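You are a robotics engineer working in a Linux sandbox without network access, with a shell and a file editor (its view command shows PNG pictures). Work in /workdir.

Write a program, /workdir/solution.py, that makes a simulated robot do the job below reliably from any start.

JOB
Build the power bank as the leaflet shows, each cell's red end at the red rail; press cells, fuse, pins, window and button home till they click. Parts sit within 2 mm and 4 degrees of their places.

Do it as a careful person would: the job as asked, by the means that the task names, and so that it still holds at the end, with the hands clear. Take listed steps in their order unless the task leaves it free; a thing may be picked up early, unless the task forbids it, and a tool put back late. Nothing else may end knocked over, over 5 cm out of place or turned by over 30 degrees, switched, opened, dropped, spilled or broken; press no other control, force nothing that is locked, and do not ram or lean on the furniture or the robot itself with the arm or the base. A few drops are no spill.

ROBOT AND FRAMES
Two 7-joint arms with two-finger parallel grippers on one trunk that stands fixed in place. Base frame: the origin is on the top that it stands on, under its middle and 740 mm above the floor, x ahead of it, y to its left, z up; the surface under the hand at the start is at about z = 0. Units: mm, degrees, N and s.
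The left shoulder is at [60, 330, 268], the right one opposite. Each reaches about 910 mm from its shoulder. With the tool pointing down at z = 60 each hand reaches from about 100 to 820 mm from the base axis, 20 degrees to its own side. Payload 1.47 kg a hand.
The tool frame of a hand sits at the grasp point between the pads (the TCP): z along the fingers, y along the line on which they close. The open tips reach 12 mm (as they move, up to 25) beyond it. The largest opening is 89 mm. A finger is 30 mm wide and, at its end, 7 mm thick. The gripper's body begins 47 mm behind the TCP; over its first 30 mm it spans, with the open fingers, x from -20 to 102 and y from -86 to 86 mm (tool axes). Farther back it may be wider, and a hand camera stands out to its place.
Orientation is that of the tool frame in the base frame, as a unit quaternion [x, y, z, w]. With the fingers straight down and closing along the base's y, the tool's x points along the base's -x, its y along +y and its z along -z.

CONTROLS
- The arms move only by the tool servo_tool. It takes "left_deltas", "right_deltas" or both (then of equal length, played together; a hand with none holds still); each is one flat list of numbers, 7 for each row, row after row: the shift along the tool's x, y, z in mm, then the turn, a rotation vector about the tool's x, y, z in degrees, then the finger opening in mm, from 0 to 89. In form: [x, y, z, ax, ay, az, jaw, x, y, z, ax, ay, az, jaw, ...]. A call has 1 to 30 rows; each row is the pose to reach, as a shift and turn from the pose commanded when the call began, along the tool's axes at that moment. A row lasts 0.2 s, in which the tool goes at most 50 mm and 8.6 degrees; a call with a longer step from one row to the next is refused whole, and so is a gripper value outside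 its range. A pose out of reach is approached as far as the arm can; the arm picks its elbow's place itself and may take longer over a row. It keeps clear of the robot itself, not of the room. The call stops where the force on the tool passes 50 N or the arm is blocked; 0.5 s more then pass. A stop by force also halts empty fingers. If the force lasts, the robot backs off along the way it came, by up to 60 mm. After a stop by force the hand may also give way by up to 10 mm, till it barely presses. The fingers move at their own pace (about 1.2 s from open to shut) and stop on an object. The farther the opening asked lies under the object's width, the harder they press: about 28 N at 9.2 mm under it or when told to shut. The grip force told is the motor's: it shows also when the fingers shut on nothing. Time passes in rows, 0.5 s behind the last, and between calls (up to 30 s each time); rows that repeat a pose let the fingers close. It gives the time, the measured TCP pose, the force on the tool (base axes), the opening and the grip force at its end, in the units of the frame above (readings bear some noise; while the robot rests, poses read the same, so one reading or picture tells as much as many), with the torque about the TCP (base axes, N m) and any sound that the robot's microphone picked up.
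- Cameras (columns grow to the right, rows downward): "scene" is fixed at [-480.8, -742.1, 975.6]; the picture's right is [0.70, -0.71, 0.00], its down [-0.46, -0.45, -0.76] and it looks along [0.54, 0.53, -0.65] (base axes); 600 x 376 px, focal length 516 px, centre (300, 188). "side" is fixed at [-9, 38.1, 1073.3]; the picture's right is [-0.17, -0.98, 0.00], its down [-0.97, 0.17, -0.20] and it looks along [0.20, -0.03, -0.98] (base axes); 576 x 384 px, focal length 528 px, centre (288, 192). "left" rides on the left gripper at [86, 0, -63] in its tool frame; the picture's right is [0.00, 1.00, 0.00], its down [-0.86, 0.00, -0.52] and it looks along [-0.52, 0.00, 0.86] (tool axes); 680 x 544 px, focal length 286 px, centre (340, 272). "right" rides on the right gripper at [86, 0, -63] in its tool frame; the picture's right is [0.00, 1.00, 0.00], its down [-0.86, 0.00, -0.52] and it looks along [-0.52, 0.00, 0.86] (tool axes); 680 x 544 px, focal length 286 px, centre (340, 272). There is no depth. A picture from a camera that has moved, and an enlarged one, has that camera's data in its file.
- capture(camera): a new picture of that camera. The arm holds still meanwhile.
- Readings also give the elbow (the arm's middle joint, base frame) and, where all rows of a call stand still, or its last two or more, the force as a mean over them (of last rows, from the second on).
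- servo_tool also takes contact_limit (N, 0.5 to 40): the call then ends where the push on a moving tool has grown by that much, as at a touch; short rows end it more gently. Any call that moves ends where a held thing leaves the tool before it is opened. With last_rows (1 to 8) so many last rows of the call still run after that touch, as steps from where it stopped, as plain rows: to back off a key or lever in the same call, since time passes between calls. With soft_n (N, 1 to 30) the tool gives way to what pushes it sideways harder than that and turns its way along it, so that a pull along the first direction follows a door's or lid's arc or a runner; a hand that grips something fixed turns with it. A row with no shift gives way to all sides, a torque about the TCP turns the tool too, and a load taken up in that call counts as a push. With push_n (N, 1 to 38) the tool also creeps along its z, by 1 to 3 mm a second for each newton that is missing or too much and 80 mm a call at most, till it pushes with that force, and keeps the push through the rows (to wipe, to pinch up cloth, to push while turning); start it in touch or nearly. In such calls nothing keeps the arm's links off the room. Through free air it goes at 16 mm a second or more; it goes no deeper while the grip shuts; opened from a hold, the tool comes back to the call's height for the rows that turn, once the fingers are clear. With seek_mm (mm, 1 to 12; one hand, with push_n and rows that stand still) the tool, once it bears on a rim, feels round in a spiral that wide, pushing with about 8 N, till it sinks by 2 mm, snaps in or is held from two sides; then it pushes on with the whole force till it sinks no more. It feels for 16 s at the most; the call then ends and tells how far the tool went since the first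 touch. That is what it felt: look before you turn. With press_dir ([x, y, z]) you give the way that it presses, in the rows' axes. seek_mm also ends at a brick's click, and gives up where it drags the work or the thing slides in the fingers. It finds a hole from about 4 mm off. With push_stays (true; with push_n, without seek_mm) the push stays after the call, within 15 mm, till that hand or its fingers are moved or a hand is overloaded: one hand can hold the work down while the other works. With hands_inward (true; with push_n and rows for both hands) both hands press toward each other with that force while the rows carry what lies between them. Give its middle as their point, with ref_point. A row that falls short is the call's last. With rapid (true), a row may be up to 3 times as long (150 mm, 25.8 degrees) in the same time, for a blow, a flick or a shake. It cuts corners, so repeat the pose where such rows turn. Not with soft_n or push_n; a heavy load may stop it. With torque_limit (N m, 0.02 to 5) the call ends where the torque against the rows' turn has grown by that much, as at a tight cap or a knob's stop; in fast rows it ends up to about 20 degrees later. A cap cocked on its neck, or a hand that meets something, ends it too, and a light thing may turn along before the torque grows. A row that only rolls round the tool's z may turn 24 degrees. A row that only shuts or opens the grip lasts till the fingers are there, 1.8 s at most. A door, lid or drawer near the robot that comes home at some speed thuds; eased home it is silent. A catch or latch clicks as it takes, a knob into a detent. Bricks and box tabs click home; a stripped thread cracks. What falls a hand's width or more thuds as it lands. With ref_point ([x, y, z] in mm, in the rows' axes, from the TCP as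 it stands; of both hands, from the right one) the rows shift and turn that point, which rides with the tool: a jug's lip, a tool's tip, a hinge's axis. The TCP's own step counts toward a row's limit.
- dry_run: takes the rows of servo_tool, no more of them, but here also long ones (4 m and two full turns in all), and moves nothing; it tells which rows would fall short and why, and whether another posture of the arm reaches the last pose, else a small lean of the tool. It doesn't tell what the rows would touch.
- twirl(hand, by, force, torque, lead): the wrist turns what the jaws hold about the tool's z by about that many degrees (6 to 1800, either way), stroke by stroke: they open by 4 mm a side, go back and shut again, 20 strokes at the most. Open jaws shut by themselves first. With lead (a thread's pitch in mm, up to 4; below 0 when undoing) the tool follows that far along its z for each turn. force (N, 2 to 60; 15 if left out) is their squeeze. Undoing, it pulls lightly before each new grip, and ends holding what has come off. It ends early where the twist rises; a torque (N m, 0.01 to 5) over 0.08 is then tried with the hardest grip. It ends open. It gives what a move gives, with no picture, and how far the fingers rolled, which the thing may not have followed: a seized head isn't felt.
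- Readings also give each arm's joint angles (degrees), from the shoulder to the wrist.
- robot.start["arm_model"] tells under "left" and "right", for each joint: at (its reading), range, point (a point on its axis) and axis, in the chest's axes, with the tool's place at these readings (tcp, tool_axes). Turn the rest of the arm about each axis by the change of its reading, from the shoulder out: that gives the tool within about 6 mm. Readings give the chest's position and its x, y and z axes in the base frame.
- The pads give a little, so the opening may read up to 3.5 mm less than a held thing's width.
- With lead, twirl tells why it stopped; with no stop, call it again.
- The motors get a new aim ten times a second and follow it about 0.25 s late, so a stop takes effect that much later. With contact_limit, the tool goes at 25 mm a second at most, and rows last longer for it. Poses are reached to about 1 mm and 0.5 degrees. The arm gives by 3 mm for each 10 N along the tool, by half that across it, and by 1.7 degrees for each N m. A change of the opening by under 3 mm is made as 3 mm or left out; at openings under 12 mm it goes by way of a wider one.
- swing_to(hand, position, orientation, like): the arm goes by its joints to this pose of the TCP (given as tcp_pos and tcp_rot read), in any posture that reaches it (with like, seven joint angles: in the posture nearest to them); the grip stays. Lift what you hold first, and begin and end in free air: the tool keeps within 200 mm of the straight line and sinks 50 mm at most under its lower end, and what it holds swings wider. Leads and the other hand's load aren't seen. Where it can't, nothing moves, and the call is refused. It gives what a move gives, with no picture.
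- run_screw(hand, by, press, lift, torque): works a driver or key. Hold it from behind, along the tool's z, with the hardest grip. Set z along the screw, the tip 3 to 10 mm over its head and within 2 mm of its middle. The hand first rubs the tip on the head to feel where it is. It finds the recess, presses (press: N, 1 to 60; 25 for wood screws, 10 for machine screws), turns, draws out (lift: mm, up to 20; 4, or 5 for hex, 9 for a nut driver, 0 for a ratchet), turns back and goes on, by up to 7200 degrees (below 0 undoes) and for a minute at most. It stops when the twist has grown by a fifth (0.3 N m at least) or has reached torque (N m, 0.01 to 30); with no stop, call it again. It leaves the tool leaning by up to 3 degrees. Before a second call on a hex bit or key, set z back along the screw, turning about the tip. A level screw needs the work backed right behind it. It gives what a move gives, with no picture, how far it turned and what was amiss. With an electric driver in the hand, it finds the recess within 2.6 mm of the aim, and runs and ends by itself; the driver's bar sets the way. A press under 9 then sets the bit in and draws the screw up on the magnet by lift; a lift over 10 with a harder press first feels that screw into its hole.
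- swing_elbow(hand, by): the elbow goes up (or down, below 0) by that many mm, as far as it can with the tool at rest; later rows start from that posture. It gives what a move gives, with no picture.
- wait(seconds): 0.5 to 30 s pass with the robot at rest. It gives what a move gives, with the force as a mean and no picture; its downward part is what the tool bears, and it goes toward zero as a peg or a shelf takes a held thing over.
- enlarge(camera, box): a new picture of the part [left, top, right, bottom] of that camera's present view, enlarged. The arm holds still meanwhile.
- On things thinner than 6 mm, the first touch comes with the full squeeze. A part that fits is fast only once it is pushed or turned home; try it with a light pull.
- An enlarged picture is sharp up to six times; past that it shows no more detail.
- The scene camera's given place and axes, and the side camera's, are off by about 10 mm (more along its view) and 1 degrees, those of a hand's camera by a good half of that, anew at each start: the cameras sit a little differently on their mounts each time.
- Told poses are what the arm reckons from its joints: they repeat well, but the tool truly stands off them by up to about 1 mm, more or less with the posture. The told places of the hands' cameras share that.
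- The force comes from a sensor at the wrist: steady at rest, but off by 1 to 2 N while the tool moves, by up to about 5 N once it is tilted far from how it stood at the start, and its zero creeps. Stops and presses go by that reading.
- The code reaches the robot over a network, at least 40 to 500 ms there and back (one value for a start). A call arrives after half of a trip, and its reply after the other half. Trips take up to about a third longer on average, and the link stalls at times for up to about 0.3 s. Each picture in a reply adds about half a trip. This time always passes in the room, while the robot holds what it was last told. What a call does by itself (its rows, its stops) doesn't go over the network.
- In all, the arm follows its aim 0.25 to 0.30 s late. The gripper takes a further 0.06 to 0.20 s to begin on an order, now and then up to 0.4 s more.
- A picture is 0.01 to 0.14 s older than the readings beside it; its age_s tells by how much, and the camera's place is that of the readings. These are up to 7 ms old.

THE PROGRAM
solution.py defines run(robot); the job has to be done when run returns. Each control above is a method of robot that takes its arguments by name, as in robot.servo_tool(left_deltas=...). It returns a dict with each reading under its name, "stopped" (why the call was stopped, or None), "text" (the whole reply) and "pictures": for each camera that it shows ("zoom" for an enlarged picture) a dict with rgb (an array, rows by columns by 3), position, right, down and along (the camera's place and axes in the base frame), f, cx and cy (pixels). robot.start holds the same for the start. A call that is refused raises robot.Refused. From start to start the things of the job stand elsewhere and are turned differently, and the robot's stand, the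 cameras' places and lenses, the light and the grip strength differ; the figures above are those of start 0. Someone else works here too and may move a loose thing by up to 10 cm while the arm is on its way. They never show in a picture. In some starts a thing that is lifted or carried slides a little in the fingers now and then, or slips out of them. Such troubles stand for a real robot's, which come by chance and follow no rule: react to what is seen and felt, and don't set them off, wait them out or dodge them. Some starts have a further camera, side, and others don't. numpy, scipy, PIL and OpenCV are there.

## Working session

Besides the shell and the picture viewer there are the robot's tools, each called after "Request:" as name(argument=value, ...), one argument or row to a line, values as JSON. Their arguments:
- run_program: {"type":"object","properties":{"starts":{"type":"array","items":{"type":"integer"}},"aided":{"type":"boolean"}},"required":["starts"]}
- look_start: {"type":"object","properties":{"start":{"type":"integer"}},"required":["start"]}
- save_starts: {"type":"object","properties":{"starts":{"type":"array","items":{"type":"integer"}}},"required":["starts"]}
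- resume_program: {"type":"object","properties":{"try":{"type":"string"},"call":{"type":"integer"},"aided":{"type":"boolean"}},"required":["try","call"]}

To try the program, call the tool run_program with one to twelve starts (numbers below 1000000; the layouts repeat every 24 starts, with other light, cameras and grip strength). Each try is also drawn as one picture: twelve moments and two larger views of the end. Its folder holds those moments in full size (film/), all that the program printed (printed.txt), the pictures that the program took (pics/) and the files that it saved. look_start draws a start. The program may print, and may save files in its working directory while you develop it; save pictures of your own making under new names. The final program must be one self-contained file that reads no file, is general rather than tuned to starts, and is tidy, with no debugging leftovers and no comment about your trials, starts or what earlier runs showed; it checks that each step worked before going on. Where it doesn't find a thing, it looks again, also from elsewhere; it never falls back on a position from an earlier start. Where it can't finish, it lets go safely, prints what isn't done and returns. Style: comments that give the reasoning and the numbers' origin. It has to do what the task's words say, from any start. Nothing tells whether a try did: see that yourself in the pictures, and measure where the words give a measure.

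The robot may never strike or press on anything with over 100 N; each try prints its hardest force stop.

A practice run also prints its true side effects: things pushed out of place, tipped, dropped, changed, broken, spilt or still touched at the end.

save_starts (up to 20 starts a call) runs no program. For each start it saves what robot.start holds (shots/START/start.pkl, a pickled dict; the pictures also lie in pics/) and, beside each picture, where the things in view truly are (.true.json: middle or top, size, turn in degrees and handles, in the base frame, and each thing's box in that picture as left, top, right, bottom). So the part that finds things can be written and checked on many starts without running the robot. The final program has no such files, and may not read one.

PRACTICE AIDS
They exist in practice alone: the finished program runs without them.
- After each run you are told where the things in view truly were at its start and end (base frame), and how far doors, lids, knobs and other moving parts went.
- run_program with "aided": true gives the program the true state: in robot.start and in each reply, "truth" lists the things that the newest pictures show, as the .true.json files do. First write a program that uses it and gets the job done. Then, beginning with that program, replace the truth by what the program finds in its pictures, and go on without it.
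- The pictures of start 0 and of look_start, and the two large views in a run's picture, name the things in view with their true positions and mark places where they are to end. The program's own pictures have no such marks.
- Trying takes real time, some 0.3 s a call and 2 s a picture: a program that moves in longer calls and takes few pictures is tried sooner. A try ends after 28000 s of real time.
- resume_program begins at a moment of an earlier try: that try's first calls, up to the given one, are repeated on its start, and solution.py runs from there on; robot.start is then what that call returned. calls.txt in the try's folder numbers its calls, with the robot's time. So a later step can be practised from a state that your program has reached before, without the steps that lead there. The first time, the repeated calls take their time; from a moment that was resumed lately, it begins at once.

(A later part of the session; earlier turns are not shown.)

```bash
cd /workdir/dev; cat grip.py eye.py
```

```text
#IMPORTS
from find import *
#END
from collections import namedtuple

# A grip is the box between the two pads in the part's frame, the axis along which they close, and a cost.
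Grip = namedtuple('Grip', 'x y z axis cost')
# homes: where the part goes in the case. The heights count from there: at entry it first meets the case, under sunk it
# is surely on its way in, and from drop it may be let go. force: how hard it is pushed while it is held.
# top: the height of the face on which it is pressed till it clicks; None if it is only laid in.
Fitting = namedtuple('Fitting', 'grips homes entry sunk drop force top')
FITTINGS = {
    'board': Fitting([Grip((-12, 12), (-16, 16), (3, 14.5), 1, 0), Grip((-13, 13), (-15, 15), (0, 8.5), 0, 0)],
                     [shift(67.9, -16.85, 3)], 11, 5.2, 3.5, 3, None),
    'torch': Fitting([Grip((-9, 9), (-8, 8), (2, 14.5), 1, 0), Grip((-13, 13), (-7, 6), (0.5, 14.5), 0, 2)],
                     [shift(67.9, 24.9, 3)], 11, 5.2, 3.5, 3, None),
    'fuse': Fitting([Grip((-9, 9), (-2.6, 2.6), (0, 12.1), 1, 0), Grip((-9.4, 9.4), (-2.6, 2.6), (0, 12.1), 0, 0)],
                    [shift(68, 8, 11)], 6.5, 4.5, 3, 15, 12.15),
    'cell': Fitting([Grip((-8.5, 8.5), (-4, 4), (-32.5, 32.5), 2, 0), Grip((0, 0), (-9, 9), (-14, 14), 1, 0)],
                    [frame(EX, EY, (x, 0, 12)) for x in BAYS], 15, 11, 13, 0, 9),
    'pad': Fitting([Grip((-14, 14), (-6, 6), (0, 5), 1, 0)], [shift(-16.55, 20 * a, 21) for a in SIDES], 4, 2.5, 1.5, 0, None),
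    'lid': Fitting([Grip((-30, 7), (-6.5, 6.5), (18, 27), 1, 0)], [shift(0, 0, 12)], 13, 1.5, 0, 4, None),
    'pin': Fitting([Grip((0, 0), (-6.8, 6.8), (0, 12.5), 1, 0), Grip((0, 0), (-2.5, 2.5), (-11.5, 0), 1, 2),
                    Grip((-2, 2), (-1, 1), (-12, 13.05), 2, 8)], [shift(x, y, 15.5) for x, y in CORNERS], 12, 7, 4, 11, 13.05),
    'window': Fitting([Grip((-11, 11), (-11.9, 11.9), (0, 6), 1, 0), Grip((-11.9, 11.9), (-11, 11), (0, 6), 0, 0)],
                      [shift(68, -17.8, 30)], 3, 2, 0, 19, 6.3),
    'button': Fitting([Grip((0, 0), (-7.4, 7.4), (0, 7.5), 1, 0), Grip((0, 0), (-2.95, 2.95), (-5, 0), 1, 2),
                       Grip((-2, 2), (-1, 1), (-5, 7.9), 2, 8)], [shift(67.9, 18.05, 30)], 5, 3.3, 1, 11, 7.9)}
ASIDE = [0] + [a * x for x in (3, 6, 7.5, 9, 10.5, 12, 13.2, 14.3, 15.5, 17, 20) for a in SIDES]     # from the pads' middle
ARM_FEET = [([rod(66, (0, 14)), rod(52, (0, 90))], shift(60, 330 * a)) for a in SIDES] + [([rod(60, (0, 90))], np.eye(4))]

# Grasps that differ only by a shift of the part between the pads: its poses in the tool frame, and their costs.
Grasps = namedtuple('Grasps', 'width local costs')
# Those grasps with the part at one pose: the tool's poses, their costs, and for a home the heights of letting go.
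Way = namedtuple('Way', 'grasps tools costs drops home', defaults=(None, None))


def opening(width):
    """How wide the fingers stand round a part: 3 mm clear on each side, and not under the 12 mm that they reach directly."""
    return max(width + 6.0, 12.5)


@functools.lru_cache(None)
def hand_points(width):
    """Points on the outside of the room that the hand takes up as it closes on that width. They are 4 mm apart, so
    that nothing slips between them."""
    def rim(half, corner, end, back):
        points = [(half - corner + corner * np.cos(a), end - corner + corner * np.sin(a)) for a in (0, np.pi / 4, np.pi / 2)]
        points += [(half, z) for z in np.arange(end - corner - 4, end - back, -4)] + [(x, end) for x in np.arange(1.7, half - corner - 1, 3.5)]
        return [(a * x, z) for x, z in points for a in SIDES]

    tip, shut, wide = tip_reach(width), width / 2, opening(width) / 2
    layers = [(rim(14.7, 2.9, tip - 1.2, 12), [shut + 0.3]), (rim(16, 3.8, tip, 36), np.linspace(shut + 2, wide + 7, 3)),
              (rim(7.8, 5.5, tip - 7.9, 24), [wide + 10.5, wide + 14]), (rim(19, 2, tip - 37, 4), [wide + 12, wide + 24]),
              ([(x, -47) for x in range(-20, 103, 15)], [0, 25]), ([(x, -47) for x in (-20, 0, 20)], [wide + 30, wide + 42])]
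    return np.array([(x, a * y, z) for outline, ys in layers for x, z in outline for y in ys for a in SIDES])


def tightness(gap):
    """The cost of passing something by this gap. Places are known to half a mm, so 3 mm are plenty."""
    return np.where(gap > 0.45, 2 * np.maximum(3 - gap, 0) ** 2, np.inf)


def crowding(tools, width, things):
    """What speaks against the hand closing at each of these poses, among these things on the table."""
    points = hand_points(width) @ tools[:, :3, :3].transpose(0, 2, 1) + tools[:, None, :3, 3]
    cost = tightness(points[..., 2].min(axis=1))
    ok = np.isfinite(cost)
    if ok.any():
        cost[ok] += tightness(gaps(points[ok], things, 3)).sum(axis=0)
    return cost


@functools.lru_cache(None)
def all_grasps(part):
    """The grasps that a part offers: for each grip the approaches all round, 15 degrees apart, the camera on either side."""
    found = []
    for grip in FITTINGS[part.name].grips:
        bounds, across = np.array(grip[:3], float), np.eye(3)[grip.axis]
        width, middle = np.ptp(bounds[grip.axis]), bounds.mean(axis=1)
        bounds[grip.axis] = middle[grip.axis]
        face = np.unique(np.stack(np.meshgrid(*[np.linspace(a, b, 9) for a, b in bounds]), axis=-1).reshape(-1, 3), axis=0)
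        wider = [([s], np.eye(4)) for s in part.solids if np.abs((s.points - middle) @ across).max() > width / 2 + 1]
        tip = tip_reach(width)
        rolls = range(0, 360, 15) if part.period else [0] if grip.axis == 2 else range(0, 181, 15)
        for roll, side in [(roll, side) for roll in rolls for side in SIDES]:
            z = turn(across, roll) @ (EX if grip.axis == 2 else -EZ)
            R = np.array([np.cross(side * across, z), side * across, z]).round(6)
            first = ((face - middle) @ z).min()
            local = np.array([pose(R, (x, 0, tip - 1.2 - bite - first) - R @ middle)
                              for x in ASIDE for bite in (2.3, 3.1, 4, 5, 6.5, 8, 10, 12)])
            x, _, z = np.moveaxis(face @ R.T + local[:, None, :3, 3], 2, 0)
            inside = np.minimum.reduce([14.7 - np.abs(x), tip - 1.2 - z, (11.8 + tip - np.abs(x) - z) / np.sqrt(2)])     # the pad's outline
            bite, covered = inside.max(axis=1), inside > 0
            centre = (x * covered).sum(axis=1) / np.maximum(covered.sum(axis=1), 1)
            lever = np.abs(centre - (R @ part.middle)[0] - local[:, 0, 3])
            costs = grip.cost + np.where(bite > 1.6, 2 * np.maximum(5 - bite, 0) ** 2, np.inf) + 0.15 * np.abs(centre) + 0.2 * lever + 4 * (1 - covered.mean(axis=1))
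            costs += 0.3 * tightness(gaps((hand_points(width) - local[:, None, :3, 3]) @ R, wider, 3)).sum(axis=0)
            ok = np.isfinite(costs)
            if ok.any():
                found.append(Grasps(width, local[ok], costs[ok]))
    return found


def way(grasps, T, things, steepest=50):
    """The grasps on a part at pose T; None if the hand has no room or leans by more than steepest degrees."""
    R = T[:3, :3] @ grasps.local[0, :3, :3].T
    lean, roll = np.degrees(np.arccos(np.clip(-R[2, 2], -1, 1))), np.degrees(np.arcsin(min(abs(R[2, 1]), 1)))
    if lean > steepest or roll > 35:
        return None
    tools = T @ np.linalg.inv(grasps.local)
    costs = grasps.costs + (lean / 15) ** 2 + (roll / 8) ** 2 + crowding(tools, grasps.width, things)
    return Way(grasps, tools, costs) if np.isfinite(costs).any() else None


def pickings(part, choice, things):
    """The ways to take up a part where it lies, by these grasps. A round part is the same at any turn about its axis."""
    poses = [part.T]
    if not part.period:
        level = frame(EZ if abs(part.T[2, 2]) < 0.95 else EX, part.T[:3, 2], part.T[:3, 3])
        poses = [level @ spin(EZ, a) for a in range(0, 360, 15)]
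    return [w for grasps in choice for T in poses if (w := way(grasps, T, things))]


def settings(grasps, base, seat, drop, things, steepest):
    """The way to set a part down at base @ seat by these grasps, each let go as low as the fingers allow, or None."""
    drops, costs = np.linspace(drop, 0, int(np.ceil(drop / 2)) + 1), []
    for height in drops:
        found = way(grasps._replace(costs=0 * grasps.costs), base @ shift(z=height) @ seat, things, steepest)
        if found is None:
            break
        costs.append(found.costs + 1.5 * height)
    if costs:
        return Way(grasps, base @ seat @ np.linalg.inv(grasps.local), np.min(costs, axis=0), drops[np.argmin(costs, axis=0)], seat)
    return None


def placings(part, choice, case, homes, things):
    """The ways to set a part into these homes of the case by these grasps."""
    return [w for grasps in choice for home in homes for angle in range(0, 360, part.period or 30)
            if (w := settings(grasps, case, home @ spin(EZ, angle), FITTINGS[part.name].drop, things, 47))]


def heights(grasps):
    """How low and how high the finger plates reach along the part's z axis, for each grasp."""
    tip = tip_reach(grasps.width)
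    z = (np.array([(x, 0, h) for x in (-16, 16) for h in (tip, tip - 40)]) - grasps.local[:, None, :3, 3]) @ grasps.local[0, :3, 2]
    return z.min(axis=1), z.max(axis=1)


def upright(grasps):
    """Whether these grasps come straight down the part's z axis."""
    return grasps.local[0, 2, 2] < -0.999


def gives(part, grasps):
    """Whether a hand with these grasps leaves the top of a small part to the other: it comes from below, or from the
    side with its camera below."""
    x, _, z = grasps.local[0, :3, 2]
    return part.radius < 25 and (x < -0.985 or z > 0.985)


def sharing(giving, taking):
    """What speaks against each pair of two hands' grasps on one part; the second hand takes it from above."""
    return tightness(heights(taking)[0] - heights(giving)[1][:, None] - 0.2)


def run_to(tool, height=CLUTTER_TOP + 12):
    """The tool's poses for coming down along its axis, from above everything on the table."""
    back = max((height + 8 - apply(tool, (0, 0, 25))[2]) / -tool[2, 2], 20)
    return [tool @ shift(z=-back), tool]


def spheres_round(part):
    """Spheres that cover a held part, in the tool frame."""
    low, high = part.points.min(axis=0), part.points.max(axis=0)
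    counts = np.ceil((high - low) / 42).astype(int)
    size = (high - low) / counts
    return [(apply(part.local, low + size * np.add(k, 0.5)), np.linalg.norm(size) / 2) for k in np.ndindex(*counts)]
#IMPORTS
from shapes import *
#END

ON_TABLE = stiffness((10, 10, 0.3), (0.02, 0.02, 10))


def told_camera(shot):
    axes = np.array([shot['right'], shot['down'], shot['along']]).T
    return pose(Rotation.from_matrix(axes).as_matrix(), shot['position'])


class Hand(Arm):
    """An arm with its camera."""

    def __init__(self, rig, name):
        super().__init__(rig, name)
        self.lens = rig.robot.start['pictures'][name]
        self.told_mount = self.mount = inv(self.T) @ told_camera(self.lens)
        self.finger_pictures = []

    def develop(self, shot):
        # the camera's axes are told with more digits than the tool's quaternion
        tool = pose((told_camera(shot) @ inv(self.told_mount))[:3, :3], self.T[:3, 3])
        screens = [(fingers(round(hand.gap, 1)), T) for hand, T in ((self, tool), (self.other, self.other.T))]
        pic = Picture(shot, tool @ self.mount, screens)
        pic.tool = tool
        keep(self, shot, pic)  #DEV
        return pic

    def enlarged(self, box):
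        return self.rig.call('enlarge', camera=self.name, box=[int(round(v)) for v in box])['pictures']['zoom']

    def picture(self, points=None):
        """A picture of the whole view, or enlarged (up to six times) to just hold these points."""
        if points is None:
            return self.develop(self.rig.call('capture', camera=self.name)['pictures'][self.name])
        size = np.array(self.lens['rgb'].shape[1::-1])
        c = apply(inv(self.T @ self.mount), points)
        pixels = np.clip((self.lens['cx'], self.lens['cy']) + self.lens['f'] * c[:, :2] / np.maximum(c[:, 2:], 1), 0, size)
        low, high = pixels.min(axis=0), pixels.max(axis=0)
        half = size / 2 * np.clip(((high - low) / size).max(), 1 / 6, 1)
        middle = np.clip((low + high) / 2, half, size - half)
        return self.develop(self.enlarged([*(middle - half), *(middle + half)]))

    def panorama(self):
        """The whole view at twice the detail, from four enlarged quarters."""
        h, w = self.lens['rgb'].shape[:2]
        tiles = [[self.enlarged([u, v, u + w / 2, v + h / 2]) for u in (0, w / 2)] for v in (0, h / 2)]
        return self.develop({**tiles[0][0], 'rgb': np.vstack([np.hstack([tile['rgb'] for tile in row]) for row in tiles])})

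    def facing(self, point, far, yaw, tilt, above=0.2):
        """The tool pose from which the camera sees the point from that far, above the fingers in its picture."""
        axes = down(yaw, tilt)
        return pose(axes, np.asarray(point, float) - axes @ apply(self.mount, far * unit((0, -above, 1))))

    def go_to_any(self, poses):
        """Go to the one of these poses that is easiest to reach."""
        self.other.park()
        if self.jaw < 89 and not self.load:                         # open fingers hide least
            self.rise()
            self.set_jaw(89)
        _, run, _ = self.postures([[T] for T in poses], tries=8, floor=CLUTTER_TOP)
        for k in list(dict.fromkeys(run))[:3]:
            try:
                return self.travel([poses[k]])
            except NoWay:
                pass
        raise NoWay(f'no viewpoint for the {self.name} camera')

    def find_fingers(self):
        """Place the camera by the two finger tips, seen against the bare wall ahead."""
        self.park()
        self.travel([pose(down(0, -38), self.T[:3, 3])])
        for jaw in (89, 20):
            self.set_jaw(jaw)
            solids = fingers(round(self.gap, 1))
            if jaw == 89:
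                pic = self.picture()
                pic.screens = []
                cube = np.array([(x, y, z) for x, y, _ in lattice(14, 2) for z in range(-14, 15, 2)]) @ pic.tool[:3, :3].T
                T = match(solids, [pic.tool], [pic], cube, blur=1.5)[0][1]
                self.mount = inv(T) @ pic.T
            tips = [s.points for s in solids[1::4]]
            for points in tips if jaw == 89 else [np.vstack(tips)]:
                pic = self.picture(apply(self.T, np.vstack([points + d for d in (-6, 6)])))
                pic.screens, pic.solids = [], solids
                self.finger_pictures.append(pic)
        self.calibrate()

    def calibrate(self, case=None, pics=()):
        """Fit the camera's place on the hand to the finger pictures and, with the case's pose, to pictures of the case."""
        case = first = np.eye(4) if case is None else case
        prior = np.zeros((12, 12))
        prior[:6, :6], prior[6:, 6:] = stiffness(8, 0.7), ON_TABLE                # the cameras sit off by about that much
        views = self.finger_pictures + list(pics)
        slack = np.zeros((len(views), 6))
        for reach in (3, 2, 1.5, 1, 0.7, 0.7):
            terms = []
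            for pic, own in zip(views, slack):
                pic.T = pic.tool @ self.mount
                on_case = pic in pics
                T = moved(case, own) if on_case else pic.tool
                A, offset, weight, _ = edge_terms(pic, CASE if on_case else pic.solids, T, reach)
                R = pic.T[:3, :3]
                by_mount = -A @ np.block([[R, np.cross(R.T, T[:3, 3] - pic.eye).T], [np.zeros((3, 3)), R]])
                terms.append((np.hstack([by_mount, A * on_case]), A * on_case, offset, weight))
            drift = np.r_[offset_of(inv(self.told_mount) @ self.mount, np.eye(4)), offset_of(case, first)]
            step, own = solve_edges(terms, prior, drift, slack, reach / 2)
            self.mount, case, slack = self.mount @ moved(np.eye(4), step[:6]), moved(case, step[6:]), slack + own
        for pic in views:
            pic.T = pic.tool @ self.mount
        print(self.name, 'mount', (self.mount - self.told_mount)[:3, 3], np.degrees(drift[3:6]), 'slack', slack[:, :3].std(0))  #DEV
        return case
```

```bash
cd /workdir/dev; cat find.py; cat drive.py dry.py util.py mk.py fake.py
```

```text
#IMPORTS
from eye import *
#END

UP, DOWN = (0, 0, 1), (0, 0, -1)
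FLANKS = [(1, 0, 0), (-1, 0, 0), (0, 1, 0), (0, -1, 0)]


def resting(up):
    """The orientation of a thing that turns this side of it up."""
    return frame(EX if abs(unit(up)[0]) < 0.9 else EY, up)[:3, :3].T


class Thing:
    """A thing on the table or in a hand. It is found by cues: a colour, the least and most length and the least
    width of its patch, and that patch's middle on the thing. ups: the sides that it may turn up. period: the turn about
    its z axis after which it looks the same; 0 if it is round. levels: how high its lowest point may lie."""

    def __init__(self, name, solids, cues, ups=(UP,), period=360, levels=(0, 4)):
        self.name, self.solids, self.cues, self.ups, self.period, self.levels = name, solids, cues, ups, period, levels
        self.points = np.vstack([s.points for s in solids])
        self.middle = (self.points.min(axis=0) + self.points.max(axis=0)) / 2
        self.radius = np.linalg.norm(self.points - self.middle, axis=1).max()
        self.big = self.radius > 100
        self.hand = self.local = None
        self.tries = 0                                              # how often a hand has set out for it

    @property
    def T(self):
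        return self.local if self.hand is None else self.hand.T @ self.local

    @property
    def place(self):
        return apply(self.T, self.middle)

    def put(self, T, hand=None):
        """Note its pose (None if it is lost), and the hand that holds it."""
        self.hand, self.local = hand, T if hand is None else inv(hand.T) @ T

    def leeway(self, height=0.7):
        return stiffness((10, 10, height), (0.1, 0.1, 10) if self.big else (4, 4, 10) if self.radius > 25 else 12)

    def levelled(self, T, level):
        """The pose nearest to T in which it rests squarely on a level face at that height."""
        up, k = T[2, :3], np.abs(T[2, :3]).argmax()
        side = np.eye(3)[k] * np.sign(up[k]) if self.period or k == 2 else unit(up * (1, 1, 0))
        flat = pose(T[:3, :3] @ Rotation.align_vectors([up], [side])[0].as_matrix(), apply(T, self.middle)) @ shift(*-self.middle)
        return shift(z=level - apply(flat, self.points)[:, 2].min()) @ flat

    def judge(self, T, pics, prior, known, reaches=(3, 2, 1.2, 0.8, 0.5)):
        """The pose near T that close pictures show, as (merit, pose). The merit counts sharp edges and right colours alike."""
        T, share = fit(self.solids, T, pics, prior, reaches, known)
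        return (share + agreement(pics, self.solids, T, blur=0.6, screens=known)[0]) / 2, T

    def locate(self, pics, spot, point, known, radius, angle=None):
        """Its best pose with that spot of it within radius of the point, as (agreement, pose). angle: that of its sides."""
        found = []
        for up in self.ups:
            period = (self.period or 1) if up in (UP, DOWN) else 360
            yaws = np.arange(0, period, min(20, 280 / self.radius))
            if angle is not None:
                yaws = [angle + a + d for a in range(0, period, 90) for d in (-2, 0, 2)]
            poses = [pose(turn(EZ, yaw) @ resting(up), point) @ shift(*-np.asarray(spot, float)) for yaw in yaws]
            poses = [shift(z=-apply(T, self.points)[:, 2].min()) @ T for T in poses]
            found += match(self.solids, poses, pics, lattice(radius, max(1.5, radius / 6), self.levels), max(1.6, radius / 8))[:1]
        best = max(score for score, _ in found)
        poses = [fit(self.solids, T, pics, self.leeway(), screens=known)[0] for score, T in found if score > max(0.15, 0.7 * best)]
        return max([(agreement(pics, self.solids, T, blur=0.6, screens=known)[0], T) for T in poses] or [(0, None)], key=lambda f: f[0])

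    def candidates(self, pics, known):
        """Poses at which the pictures may show this thing, as (agreement, pose), the best first."""
        found = []
        for colour, shortest, longest, thin, spot in self.cues:
            alike = [(solids, T) for solids, T in known if solids not in (LID_TRAY, PARTS_TRAY) and any(s.colour == colour for s in solids)]
            height, tried = np.mean(self.levels) + (spot[2] if self.big else 7), []
            for middle, length, angle in patches(pics, colour, height, alike, thin):
                if shortest < length < longest and all(np.linalg.norm(middle - p) > 6 for p in tried):
                    tried.append(middle)
                    long = self.radius > 50
                    found.append(self.locate(best_views(pics, middle), spot, middle, known, 15 if long else 7.5, angle if long else None))
        return sorted(found, key=lambda f: -f[0])


def best_views(pics, point, n=3):
    """The pictures that show this point, the steepest first."""
    showing = [pic for pic in pics if pic.inside(pic.project(point)) and np.isinf(depth_to(pic.screens, pic.eye, np.array([point - pic.eye]))[0])]
    return sorted(showing or pics, key=lambda pic: -unit(pic.eye - point)[2])[:n]


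def all_things():
    """The things, in the order in which they are looked for: what is found explains its patches away."""
    rolling = [UP, (0, 1, 0.35), (0, 1, 0), (0, 1, -0.35), DOWN]
    return ([Thing('case', CASE, [('red', 70, 160, 1, (-16.5, 35.4, 18)), ('grey', 170, 250, 21, (0, 0, 12))], levels=(0,)),
             Thing('parts tray', PARTS_TRAY, [('blue', 200, 300, 3, (0, 0, 4))], levels=(0,)),
             Thing('lid tray', LID_TRAY, [('blue', 200, 300, 3, (0, 0, 4))], levels=(0,)),
             Thing('lid', LID, [('grey', 150, 240, 21, (0, 0, 18))])]
            + [Thing('pad', PAD, [('white', 100, 160, 7, (0, 0, 5))], period=180, levels=(0, 4, 11)) for _ in range(2)]
            + [Thing('cell', CELL, [('red', 10, 45, 3, (0, 0, 27))], [(0, 1, -0.17), (0, 1, 0), (0, 1, 0.17)], 0, (0, 5)) for _ in range(6)]
            + [Thing('pin', PIN, [('orange', 8, 45, 5, (0, 0, 6))], rolling, 0) for _ in range(4)]
            + [Thing('button', BUTTON, [('red', 8, 30, 5, (0, 0, 4))], rolling, 0),
               Thing('torch', TORCH, [('yellow', 8, 30, 1, (0, 6.5, 14))]),
               Thing('fuse', FUSE, [('yellow', 8, 35, 3, (0, 0, 6))], [UP, (0, 1, 0), DOWN, (1, 0, 0)], 180, (0, 4, 5.6)),
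               Thing('board', BOARD, [('black', 8, 50, 5, (0, 0, 13)), ('pcb', 15, 50, 1, (0, 3, 8))]),
               Thing('window', WINDOW, [('black', 10, 35, 7, (0, 0, 6))], period=90, levels=(0, 4, 6))])


SURE = 0.4                                                          # things agree by 0.5 to 0.9, look-alikes by less
SPOTS = (('right', (260, -300)), ('left', (240, -20)), ('left', (260, 170)), ('left', (250, 340)))     # these cover the table


class Bench:
    """The robot, and what it knows of the things on the table."""

    def __init__(self, robot):
        self.rig = Rig(robot, Hand)
        self.things = all_things()
        self.case = self.things[0]
        self.random = np.random.default_rng(2)

    def known(self, *but):
        return [(thing.solids, thing.T) for thing in self.things if thing.local is not None and thing not in but]

    def overlook(self, hand, spot, stray=0.0):
        """A panorama of the table round this spot, from a viewpoint that strays by about so many mm."""
        point = np.array([*(spot + self.random.normal(0, stray, 2)), 0])
        yaws = self.random.permutation(12)[:4 if stray else 12] * 30
        hand.go_to_any([hand.facing(point, 270, yaw, tilt, 0.1) for yaw in yaws for tilt in (15, 25)])
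        pic = hand.panorama()
        pic.screens += [(thing.solids, thing.T) for thing in self.things if thing.hand]
        return pic

    def calibrate(self):
        """Find each camera's place on its hand, by its own fingers and by the case seen from all round."""
        hands = self.rig.right, self.rig.left
        for hand in hands:
            hand.find_fingers()
        for stray in (0, 30, 60, 60):
            self.search([self.overlook(hands[0], (220, -80), stray)], [self.case])
            if self.case.T is not None:
                break
        else:
            raise Failed('the case is nowhere to be seen')
        for hand in hands:
            pics = []
            for yaw in range(0, 360, 90):
                with contextlib.suppress(NoWay):
                    hand.go_to_any([hand.facing(self.case.T[:3, 3], 190, yaw + d, tilt) for d in (-30, 0, 30) for tilt in (-10, 0, 10)])
                    pics.append(hand.picture(apply(self.case.T, self.case.points * 1.1)))
            self.case.put(hand.calibrate(self.case.T, pics))

    def possible(self, thing, T):
        """Whether a thing can be there: not inside another, and not in the leaflet, which shows pictures of them all."""
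        x, y, _ = place = apply(T, thing.middle)
        if x > LEAFLET_FOOT_X + 12 and LEAFLET_Y[0] < y < LEAFLET_Y[1]:
            return False
        if thing.big:
            return all(np.linalg.norm(place - t.place) > 60 for t in self.things if t.local is not None and 'tray' in t.name and 'tray' in thing.name)
        return gaps(apply(T, [[thing.solids[0].middle]]), self.known(thing), 5).min() > 0.8

    def search(self, pics, things):
        """Look in the pictures for those of these things that are lost."""
        for name in dict.fromkeys(thing.name for thing in things if thing.local is None):
            lost = [thing for thing in things if thing.name == name and thing.local is None]
            for score, T in lost[0].candidates(pics, self.known()):
                if lost and score > SURE * (0.7 if 'tray' in name else 1) and self.possible(lost[0], T):
                    print('found', name, round(score, 2), apply(T, lost[0].middle))  #DEV
                    lost.pop().put(T)
                    continue
                print('  not', name, round(score, 2), T is not None and T[:3, 3]) if score > 0.3 else 0  #DEV

    def survey(self, stray=0.0):
        """Look over the whole table: forget what is no longer at its place, and find what is lost."""
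        TAG[0] = 'sur'  #DEV
        pics = []
        for name, spot in SPOTS:
            for hand in sorted(self.rig.arms, key=lambda hand: (bool(hand.load), hand.name != name)):
                with contextlib.suppress(NoWay):
                    pics.append(self.overlook(hand, spot, stray))
                    break
        for thing in self.things:
            if thing.local is not None and thing.hand is None:
                views = best_views(pics, thing.place)
                T = fit(thing.solids, thing.T, views, thing.leeway(), screens=self.known(thing))[0]
                if agreement(views, thing.solids, T, blur=0.6, screens=self.known(thing))[0] < 0.75 * SURE:
                    print('gone', thing.name, thing.place)  #DEV
                    thing.put(None)
        self.search(pics, self.things)

    def close_ups(self, place, reach):
        """Two close pictures of what lies within reach of this place, from sides at least 30 degrees apart."""
        hands, pics = sorted(self.rig.arms, key=lambda hand: hand.chain.side * (-170 - place[1])), []
        for hand, ranges in [(hand, ranges) for hand in hands for ranges in ((130, 160), (200, 250))]:
            views = [hand.facing(place, far + reach, yaw, tilt, 0.1) for yaw in range(0, 360, 30)
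                     for far, tilt in ((ranges[0], 0), (ranges[0], 25), (ranges[1], 45), (ranges[1], -15))]
            with contextlib.suppress(NoWay):
                while len(pics) < 2:
                    hand.go_to_any([T for T in views if all(unit((T @ hand.mount)[:3, 3] - place) @ unit(pic.eye - place) < 0.86 for pic in pics)])
                    pics.append(hand.picture(around(place[None], reach)))
        if not pics:
            raise NoWay('no camera gets there')
        return pics

    def settle(self, part, starts, pics):
        """The part's best pose in these close pictures, from these rough ones, as (merit, pose). Pictures tell the height
        and the tilt far less well than the rest, so a pose in which it rests flat on a known level has a head start."""
        known, found = self.known(part), []
        for T in starts:
            merit, free = part.judge(T, pics, part.leeway(2), known)
            sunk = -min(apply(free, part.points)[:, 2].min(), gaps(apply(free, part.points)[None], known, 3).min())
            found.append((merit - 0.1 * (len(pics) < 2) - 0.04 * max(sunk - 1, 0), free))
        free = max(found, key=lambda f: f[0])[1]
        trays = [(t.solids, t.T) for t in self.things if 'tray' in t.name and t.local is not None]
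        on_tray = np.isfinite(depth_to(trays, apply(free, part.middle) + 100 * EZ, -EZ[None])[0])
        for level in [level for level in part.levels if (level > 0) == on_tray]:
            poses = [part.levelled(T, level) for T in (free, starts[0])]
            for T in (*poses, match(part.solids, poses, pics, lattice(5, 1), 1.2, known)[0][1]):
                merit, T = part.judge(T, pics, stiffness((5, 5, 0.15), (0.05, 0.05, 5)), known)
                found.append((merit + 0.05, T))
        print('settle', part.name, len(pics), [round(f[0], 2) for f in found])  #DEV
        return max(found, key=lambda f: f[0])

    def inspect(self, part):
        """Look at a part closely, and set it and its neighbours right."""
        TAG[0] = 'look_' + part.name  #DEV
        place, reach = part.place, max(part.radius + 10, 42)
        pics = self.close_ups(place, reach)
        anew = None if part.radius > 50 else part.locate(pics, part.middle, place, self.known(part), 9)[1]
        merit, T = self.settle(part, [T for T in (part.T, anew) if T is not None], pics)
        print('inspect', part.name, round(merit, 2), place, apply(T, part.middle), 'tilt', np.degrees(np.arccos(T[2, 2])).round())  #DEV
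        if merit < SURE:
            part.put(None)
            raise Failed(f'the {part.name} is not where it was')
        part.put(T)
        for thing in self.things:
            if thing is not part and thing.local is not None and thing.hand is None and np.linalg.norm(thing.place - place) < reach + thing.radius:
                T, share = fit(thing.solids, thing.T, pics, stiffness((2, 2, 0.5), (0.05, 0.05, 0.5) if thing.big else 5), screens=self.known(thing))
                if share > 0.3:
                    thing.put(T)
        return pics
RESUME = None
STOP = 99
def checkpoint(job):
    k = len(job.seats)
    hands = {h.name: dict(mount=h.mount, told_mount=h.told_mount, jaw=h.jaw, aim=h.aim, parked=h.parked) for h in job.rig.arms}
    start = {k: v for k, v in job.rig.first.items() if k != 'pictures'}
    start['pictures'] = {h: job.rig.first['pictures'][h] for h in hands}
    pickle.dump(dict(start=start, hands=hands, k=k, calls=job.rig.calls, seats=[(p.name, s) for p, s in job.seats.items()],
                     things=[(t.name, t.local) for t in job.things]), open(f'ck{k}.pkl', 'wb'))
    print(f'==== {k} {(job.missing() + ["end"])[0]} call {job.rig.calls} clock {job.rig.reply["clock"]:.0f} real {time.time() - T0:.0f} cpu {time.process_time():.0f} rss {resource.getrusage(0).ru_maxrss // 1000}')
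T0 = time.time()
class Proxy:
    def __init__(s, robot, start): s._r, s.start = robot, start
    def __getattr__(s, k): return getattr(s._r, k)
def run(robot):
    import traceback
    try:
        if RESUME:
            ck = pickle.loads(RESUME)
            job = Job(Proxy(robot, ck['start']))
            job.rig.first, job.rig.reply, job.rig.calls = ck['start'], robot.start, ck['calls']
            for h in job.rig.arms: h.__dict__.update(ck['hands'][h.name])
            for name, s in ck['seats']: job.seat(next(t for t in job.things if t.name == name), s)
            rest = list(job.things)
            for name, T in ck['things']: t = next(t for t in rest if t.name == name); rest.remove(t); t.put(T)
        else:
            job = Job(robot); job.rig.first = robot.start
            job.calibrate(); job.survey()
        while job.missing() and len(job.seats) < STOP:
            checkpoint(job)
            job.fit_next()
        checkpoint(job)
        for h in job.rig.arms: h.park()
    except Exception:
        print(traceback.format_exc()); builtins.print(traceback.format_exc()[-200:])
import sys,os,time,traceback,re
from fake import *
def one(n):
    d=f'/tmp/dry/{n}'; os.makedirs(d,exist_ok=True); os.chdir(d)
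    g={}; exec(compile(open('/workdir/solution.py').read(),'/workdir/solution.py','exec'),g)
    robot=Fake(n); J=g['Job']; H=g['Hand']
    class P:
        screens=property(lambda s:[1,2])
    J.check_hold=J.sight_case=lambda *a,**k:None; J.at_home=lambda *a:1; P.name='p000'
    g['fit']=lambda solids,T,*a,**k:(T,1.0); g['agreement']=lambda *a,**k:[0.9]; H.picture=lambda h,*a:(lambda p:(setattr(p,'eye',(h.T@h.mount)[:3,3]),p)[1])(P())
    def survey(s,stray=0):
        if s.seats or s.case.local is not None: return
        for t,(name,T) in zip(s.things,pickle.load(open(f'/workdir/dev/found/{n}.pkl','rb'))):
            low=apply(T,t.points)[:,2].min()
            t.put(shift(z=max(0,-low))@T)
    J.calibrate=lambda s:[h.park() for h in s.rig.arms]; J.survey=survey
    def inspect(s,part): s.close_ups(part.place,max(part.radius+10,42))
    J.inspect=inspect
    co=J.close_on; W=[0]
    def close_on(s,part,hand,width,local): W[0]=width; co(s,part,hand,width,local); W[0]=0
    J.close_on=close_on
    st=robot.servo_tool; held={}
    def servo(**k):
        r=st(**k)
        for h in('left','right'):
            if h+'_deltas' in k:
                j=k[h+'_deltas'][6]
                if W[0] and j<W[0]: held[h]=W[0]
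                if j>held.get(h,0): held[h]=0
                r[h+'_finger_gap']=max(j,held.get(h,0)-1)
        r['text']='heard: snap' if r['left_finger_gap']==0 or r['right_finger_gap']==0 else ''; return r
    robot.servo_tool=servo
    sw=robot.swing_to; ns=[0]
    def swing(**k): ns[0]+=1; return sw(**k)
    robot.swing_to=swing
    t0=time.time(); g['run'](robot); log=open('log.txt').read()
    out=''
    for block in log.split('==== ')[1:]:
        name=block.split()[1]; pl=re.findall(r"plan \[\(np.float64\(([\d.]+)\), '(.)",block); pr=re.findall(r'proceed (.)',block)
        out+=name[:3]+':'+''.join(f'{h}{float(c):.0f}' for c,h in pl)+''.join(pr).replace('i','')+('!' if 'FAILED' in block else '')+' '
    print(n,out,'swings',ns[0],'t',round(time.time()-t0),set(re.findall('FAILED (.*)',log)) or '',flush=True)
if __name__=='__main__':
    from multiprocessing import Pool
    with Pool(2,maxtasksperchild=1) as p: p.map(one,[int(a) for a in sys.argv[1:]],1)
import pickle,time,builtins,os
np.set_printoptions(precision=2,suppress=True,linewidth=200)
_log=open('log.txt','w')
def print(*a,**k): builtins.print(*a,**k,file=_log,flush=True)
KNOWN=('clock','left_','right_','chest','left joints','right joints')
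def brief(r,h,tag=''):
    t=[l for l in r['text'].split('\n') if not l.startswith(KNOWN)]
    print(tag,round(r['clock'],1),h,r[h+'_tcp_pos'],'F',r[h+'_force'],'gap',r[h+'_finger_gap'],r[h+'_finger_force'],t or '')
_n=[0]; TAG=['']
def keep(hand,shot,pic):
    _n[0]+=1; name=f'p{_n[0]:03d}_{hand.name[0]}_{TAG[0]}'
    d={k:v for k,v in shot.items() if k!='rgb'}; d.update(tool=pic.tool,mount=hand.mount,told=hand.told_mount,gap=hand.gap,oT=hand.other.T,ogap=hand.other.gap,hand=hand.name)
    pickle.dump(d,open(name+'.pkl','wb')); cv2.imwrite(name+'.png',shot['rgb'][...,::-1]); pic.name=name
    if resource.getrusage(0).ru_maxrss>480000: print('MEMORY',resource.getrusage(0).ru_maxrss); os._exit(3)
import resource,signal
signal.alarm(5000); cv2.setNumThreads(1)
# mk.py [stop] [checkpoint file]
import sys,re,pickle
out=''
for f in 'kin vis arm shapes eye find grip job util drive'.split():
    out+=re.sub(r'#IMPORTS.*?#END\n','',open(f'/workdir/dev/{f}.py').read(),flags=re.S)+'\n\n'
if len(sys.argv)>1: out=out.replace('STOP = 99','STOP = '+sys.argv[1])
if len(sys.argv)>2:
    ck=pickle.load(open(sys.argv[2],'rb')); print('resume at call',ck['calls'],'step',ck['k'])
    import numpy as np
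    for p in ck['start']['pictures'].values(): p['rgb']=np.zeros((544,680,0),np.uint8)
    out=out.replace('RESUME = None','RESUME = '+repr(pickle.dumps(ck)))
open('/workdir/solution.py','w').write(out)
import pickle,json,glob,numpy as np
from arm import *
np.set_printoptions(precision=1,suppress=True,linewidth=200)
class Fake:
    class Refused(Exception): pass
    def __init__(s,n=0):
        s.start=pickle.load(open(f'/workdir/shots/{n}/start.pkl','rb')); s.state=dict(s.start); s.ch={h:Chain(s.start,h) for h in('left','right')}; s.calls=0
        s.start['truth']=[t for f in glob.glob(f'/workdir/shots/{n}/pics/*.true.json') for t in json.load(open(f))['things']]
        s.state.update(stopped=None,text='')
    def put(s,h,q):
        T=s.ch[h].pose_of(q); s.state=dict(s.state); s.state.update({h+'_tcp_pos':T[:3,3],h+'_tcp_rot':Rotation.from_matrix(T[:3,:3]).as_quat(),h+'_joint angles':q}); s.calls+=1; return s.state
    def swing_to(s,hand,position,orientation,like):
        q,ok=s.ch[hand].solve(pose(Rotation.from_quat(orientation).as_matrix(),position),like); assert ok[0]; s.state['clock']+=4; return s.put(hand,q[0])
    def servo_tool(s,**k):
        for h in s.ch:
            if h+'_deltas' in k:
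                q=np.array(s.state[h+'_joint angles']); T=s.ch[h].pose_of(q)
                for r in np.reshape(k[h+'_deltas'],(-1,7)):
                    q,ok=s.ch[h].solve(T@pose(Rotation.from_rotvec(r[3:6],degrees=True).as_matrix(),r[:3]),q); q=q[0]; s.state['clock']+=.2
                s.state[h+'_finger_gap']=r[6]; s.put(h,q)
        return s.state
    def capture(s,camera): return {**s.state,'pictures':{camera:s.shot(camera)}}
    def shot(s,c):
        p=dict(s.start['pictures'][c]); T=lambda st: pose(Rotation.from_quat(st[c+'_tcp_rot']).as_matrix(),st[c+'_tcp_pos'])
        C=T(s.state)@inv(T(s.start))@pose(np.array([p['right'],p['down'],p['along']]).T,p['position']); p.update(right=C[:3,0],down=C[:3,1],along=C[:3,2],position=C[:3,3]); return p
    def enlarge(s,camera,box): return {**s.state,'pictures':{'zoom':s.shot(camera)}}
```

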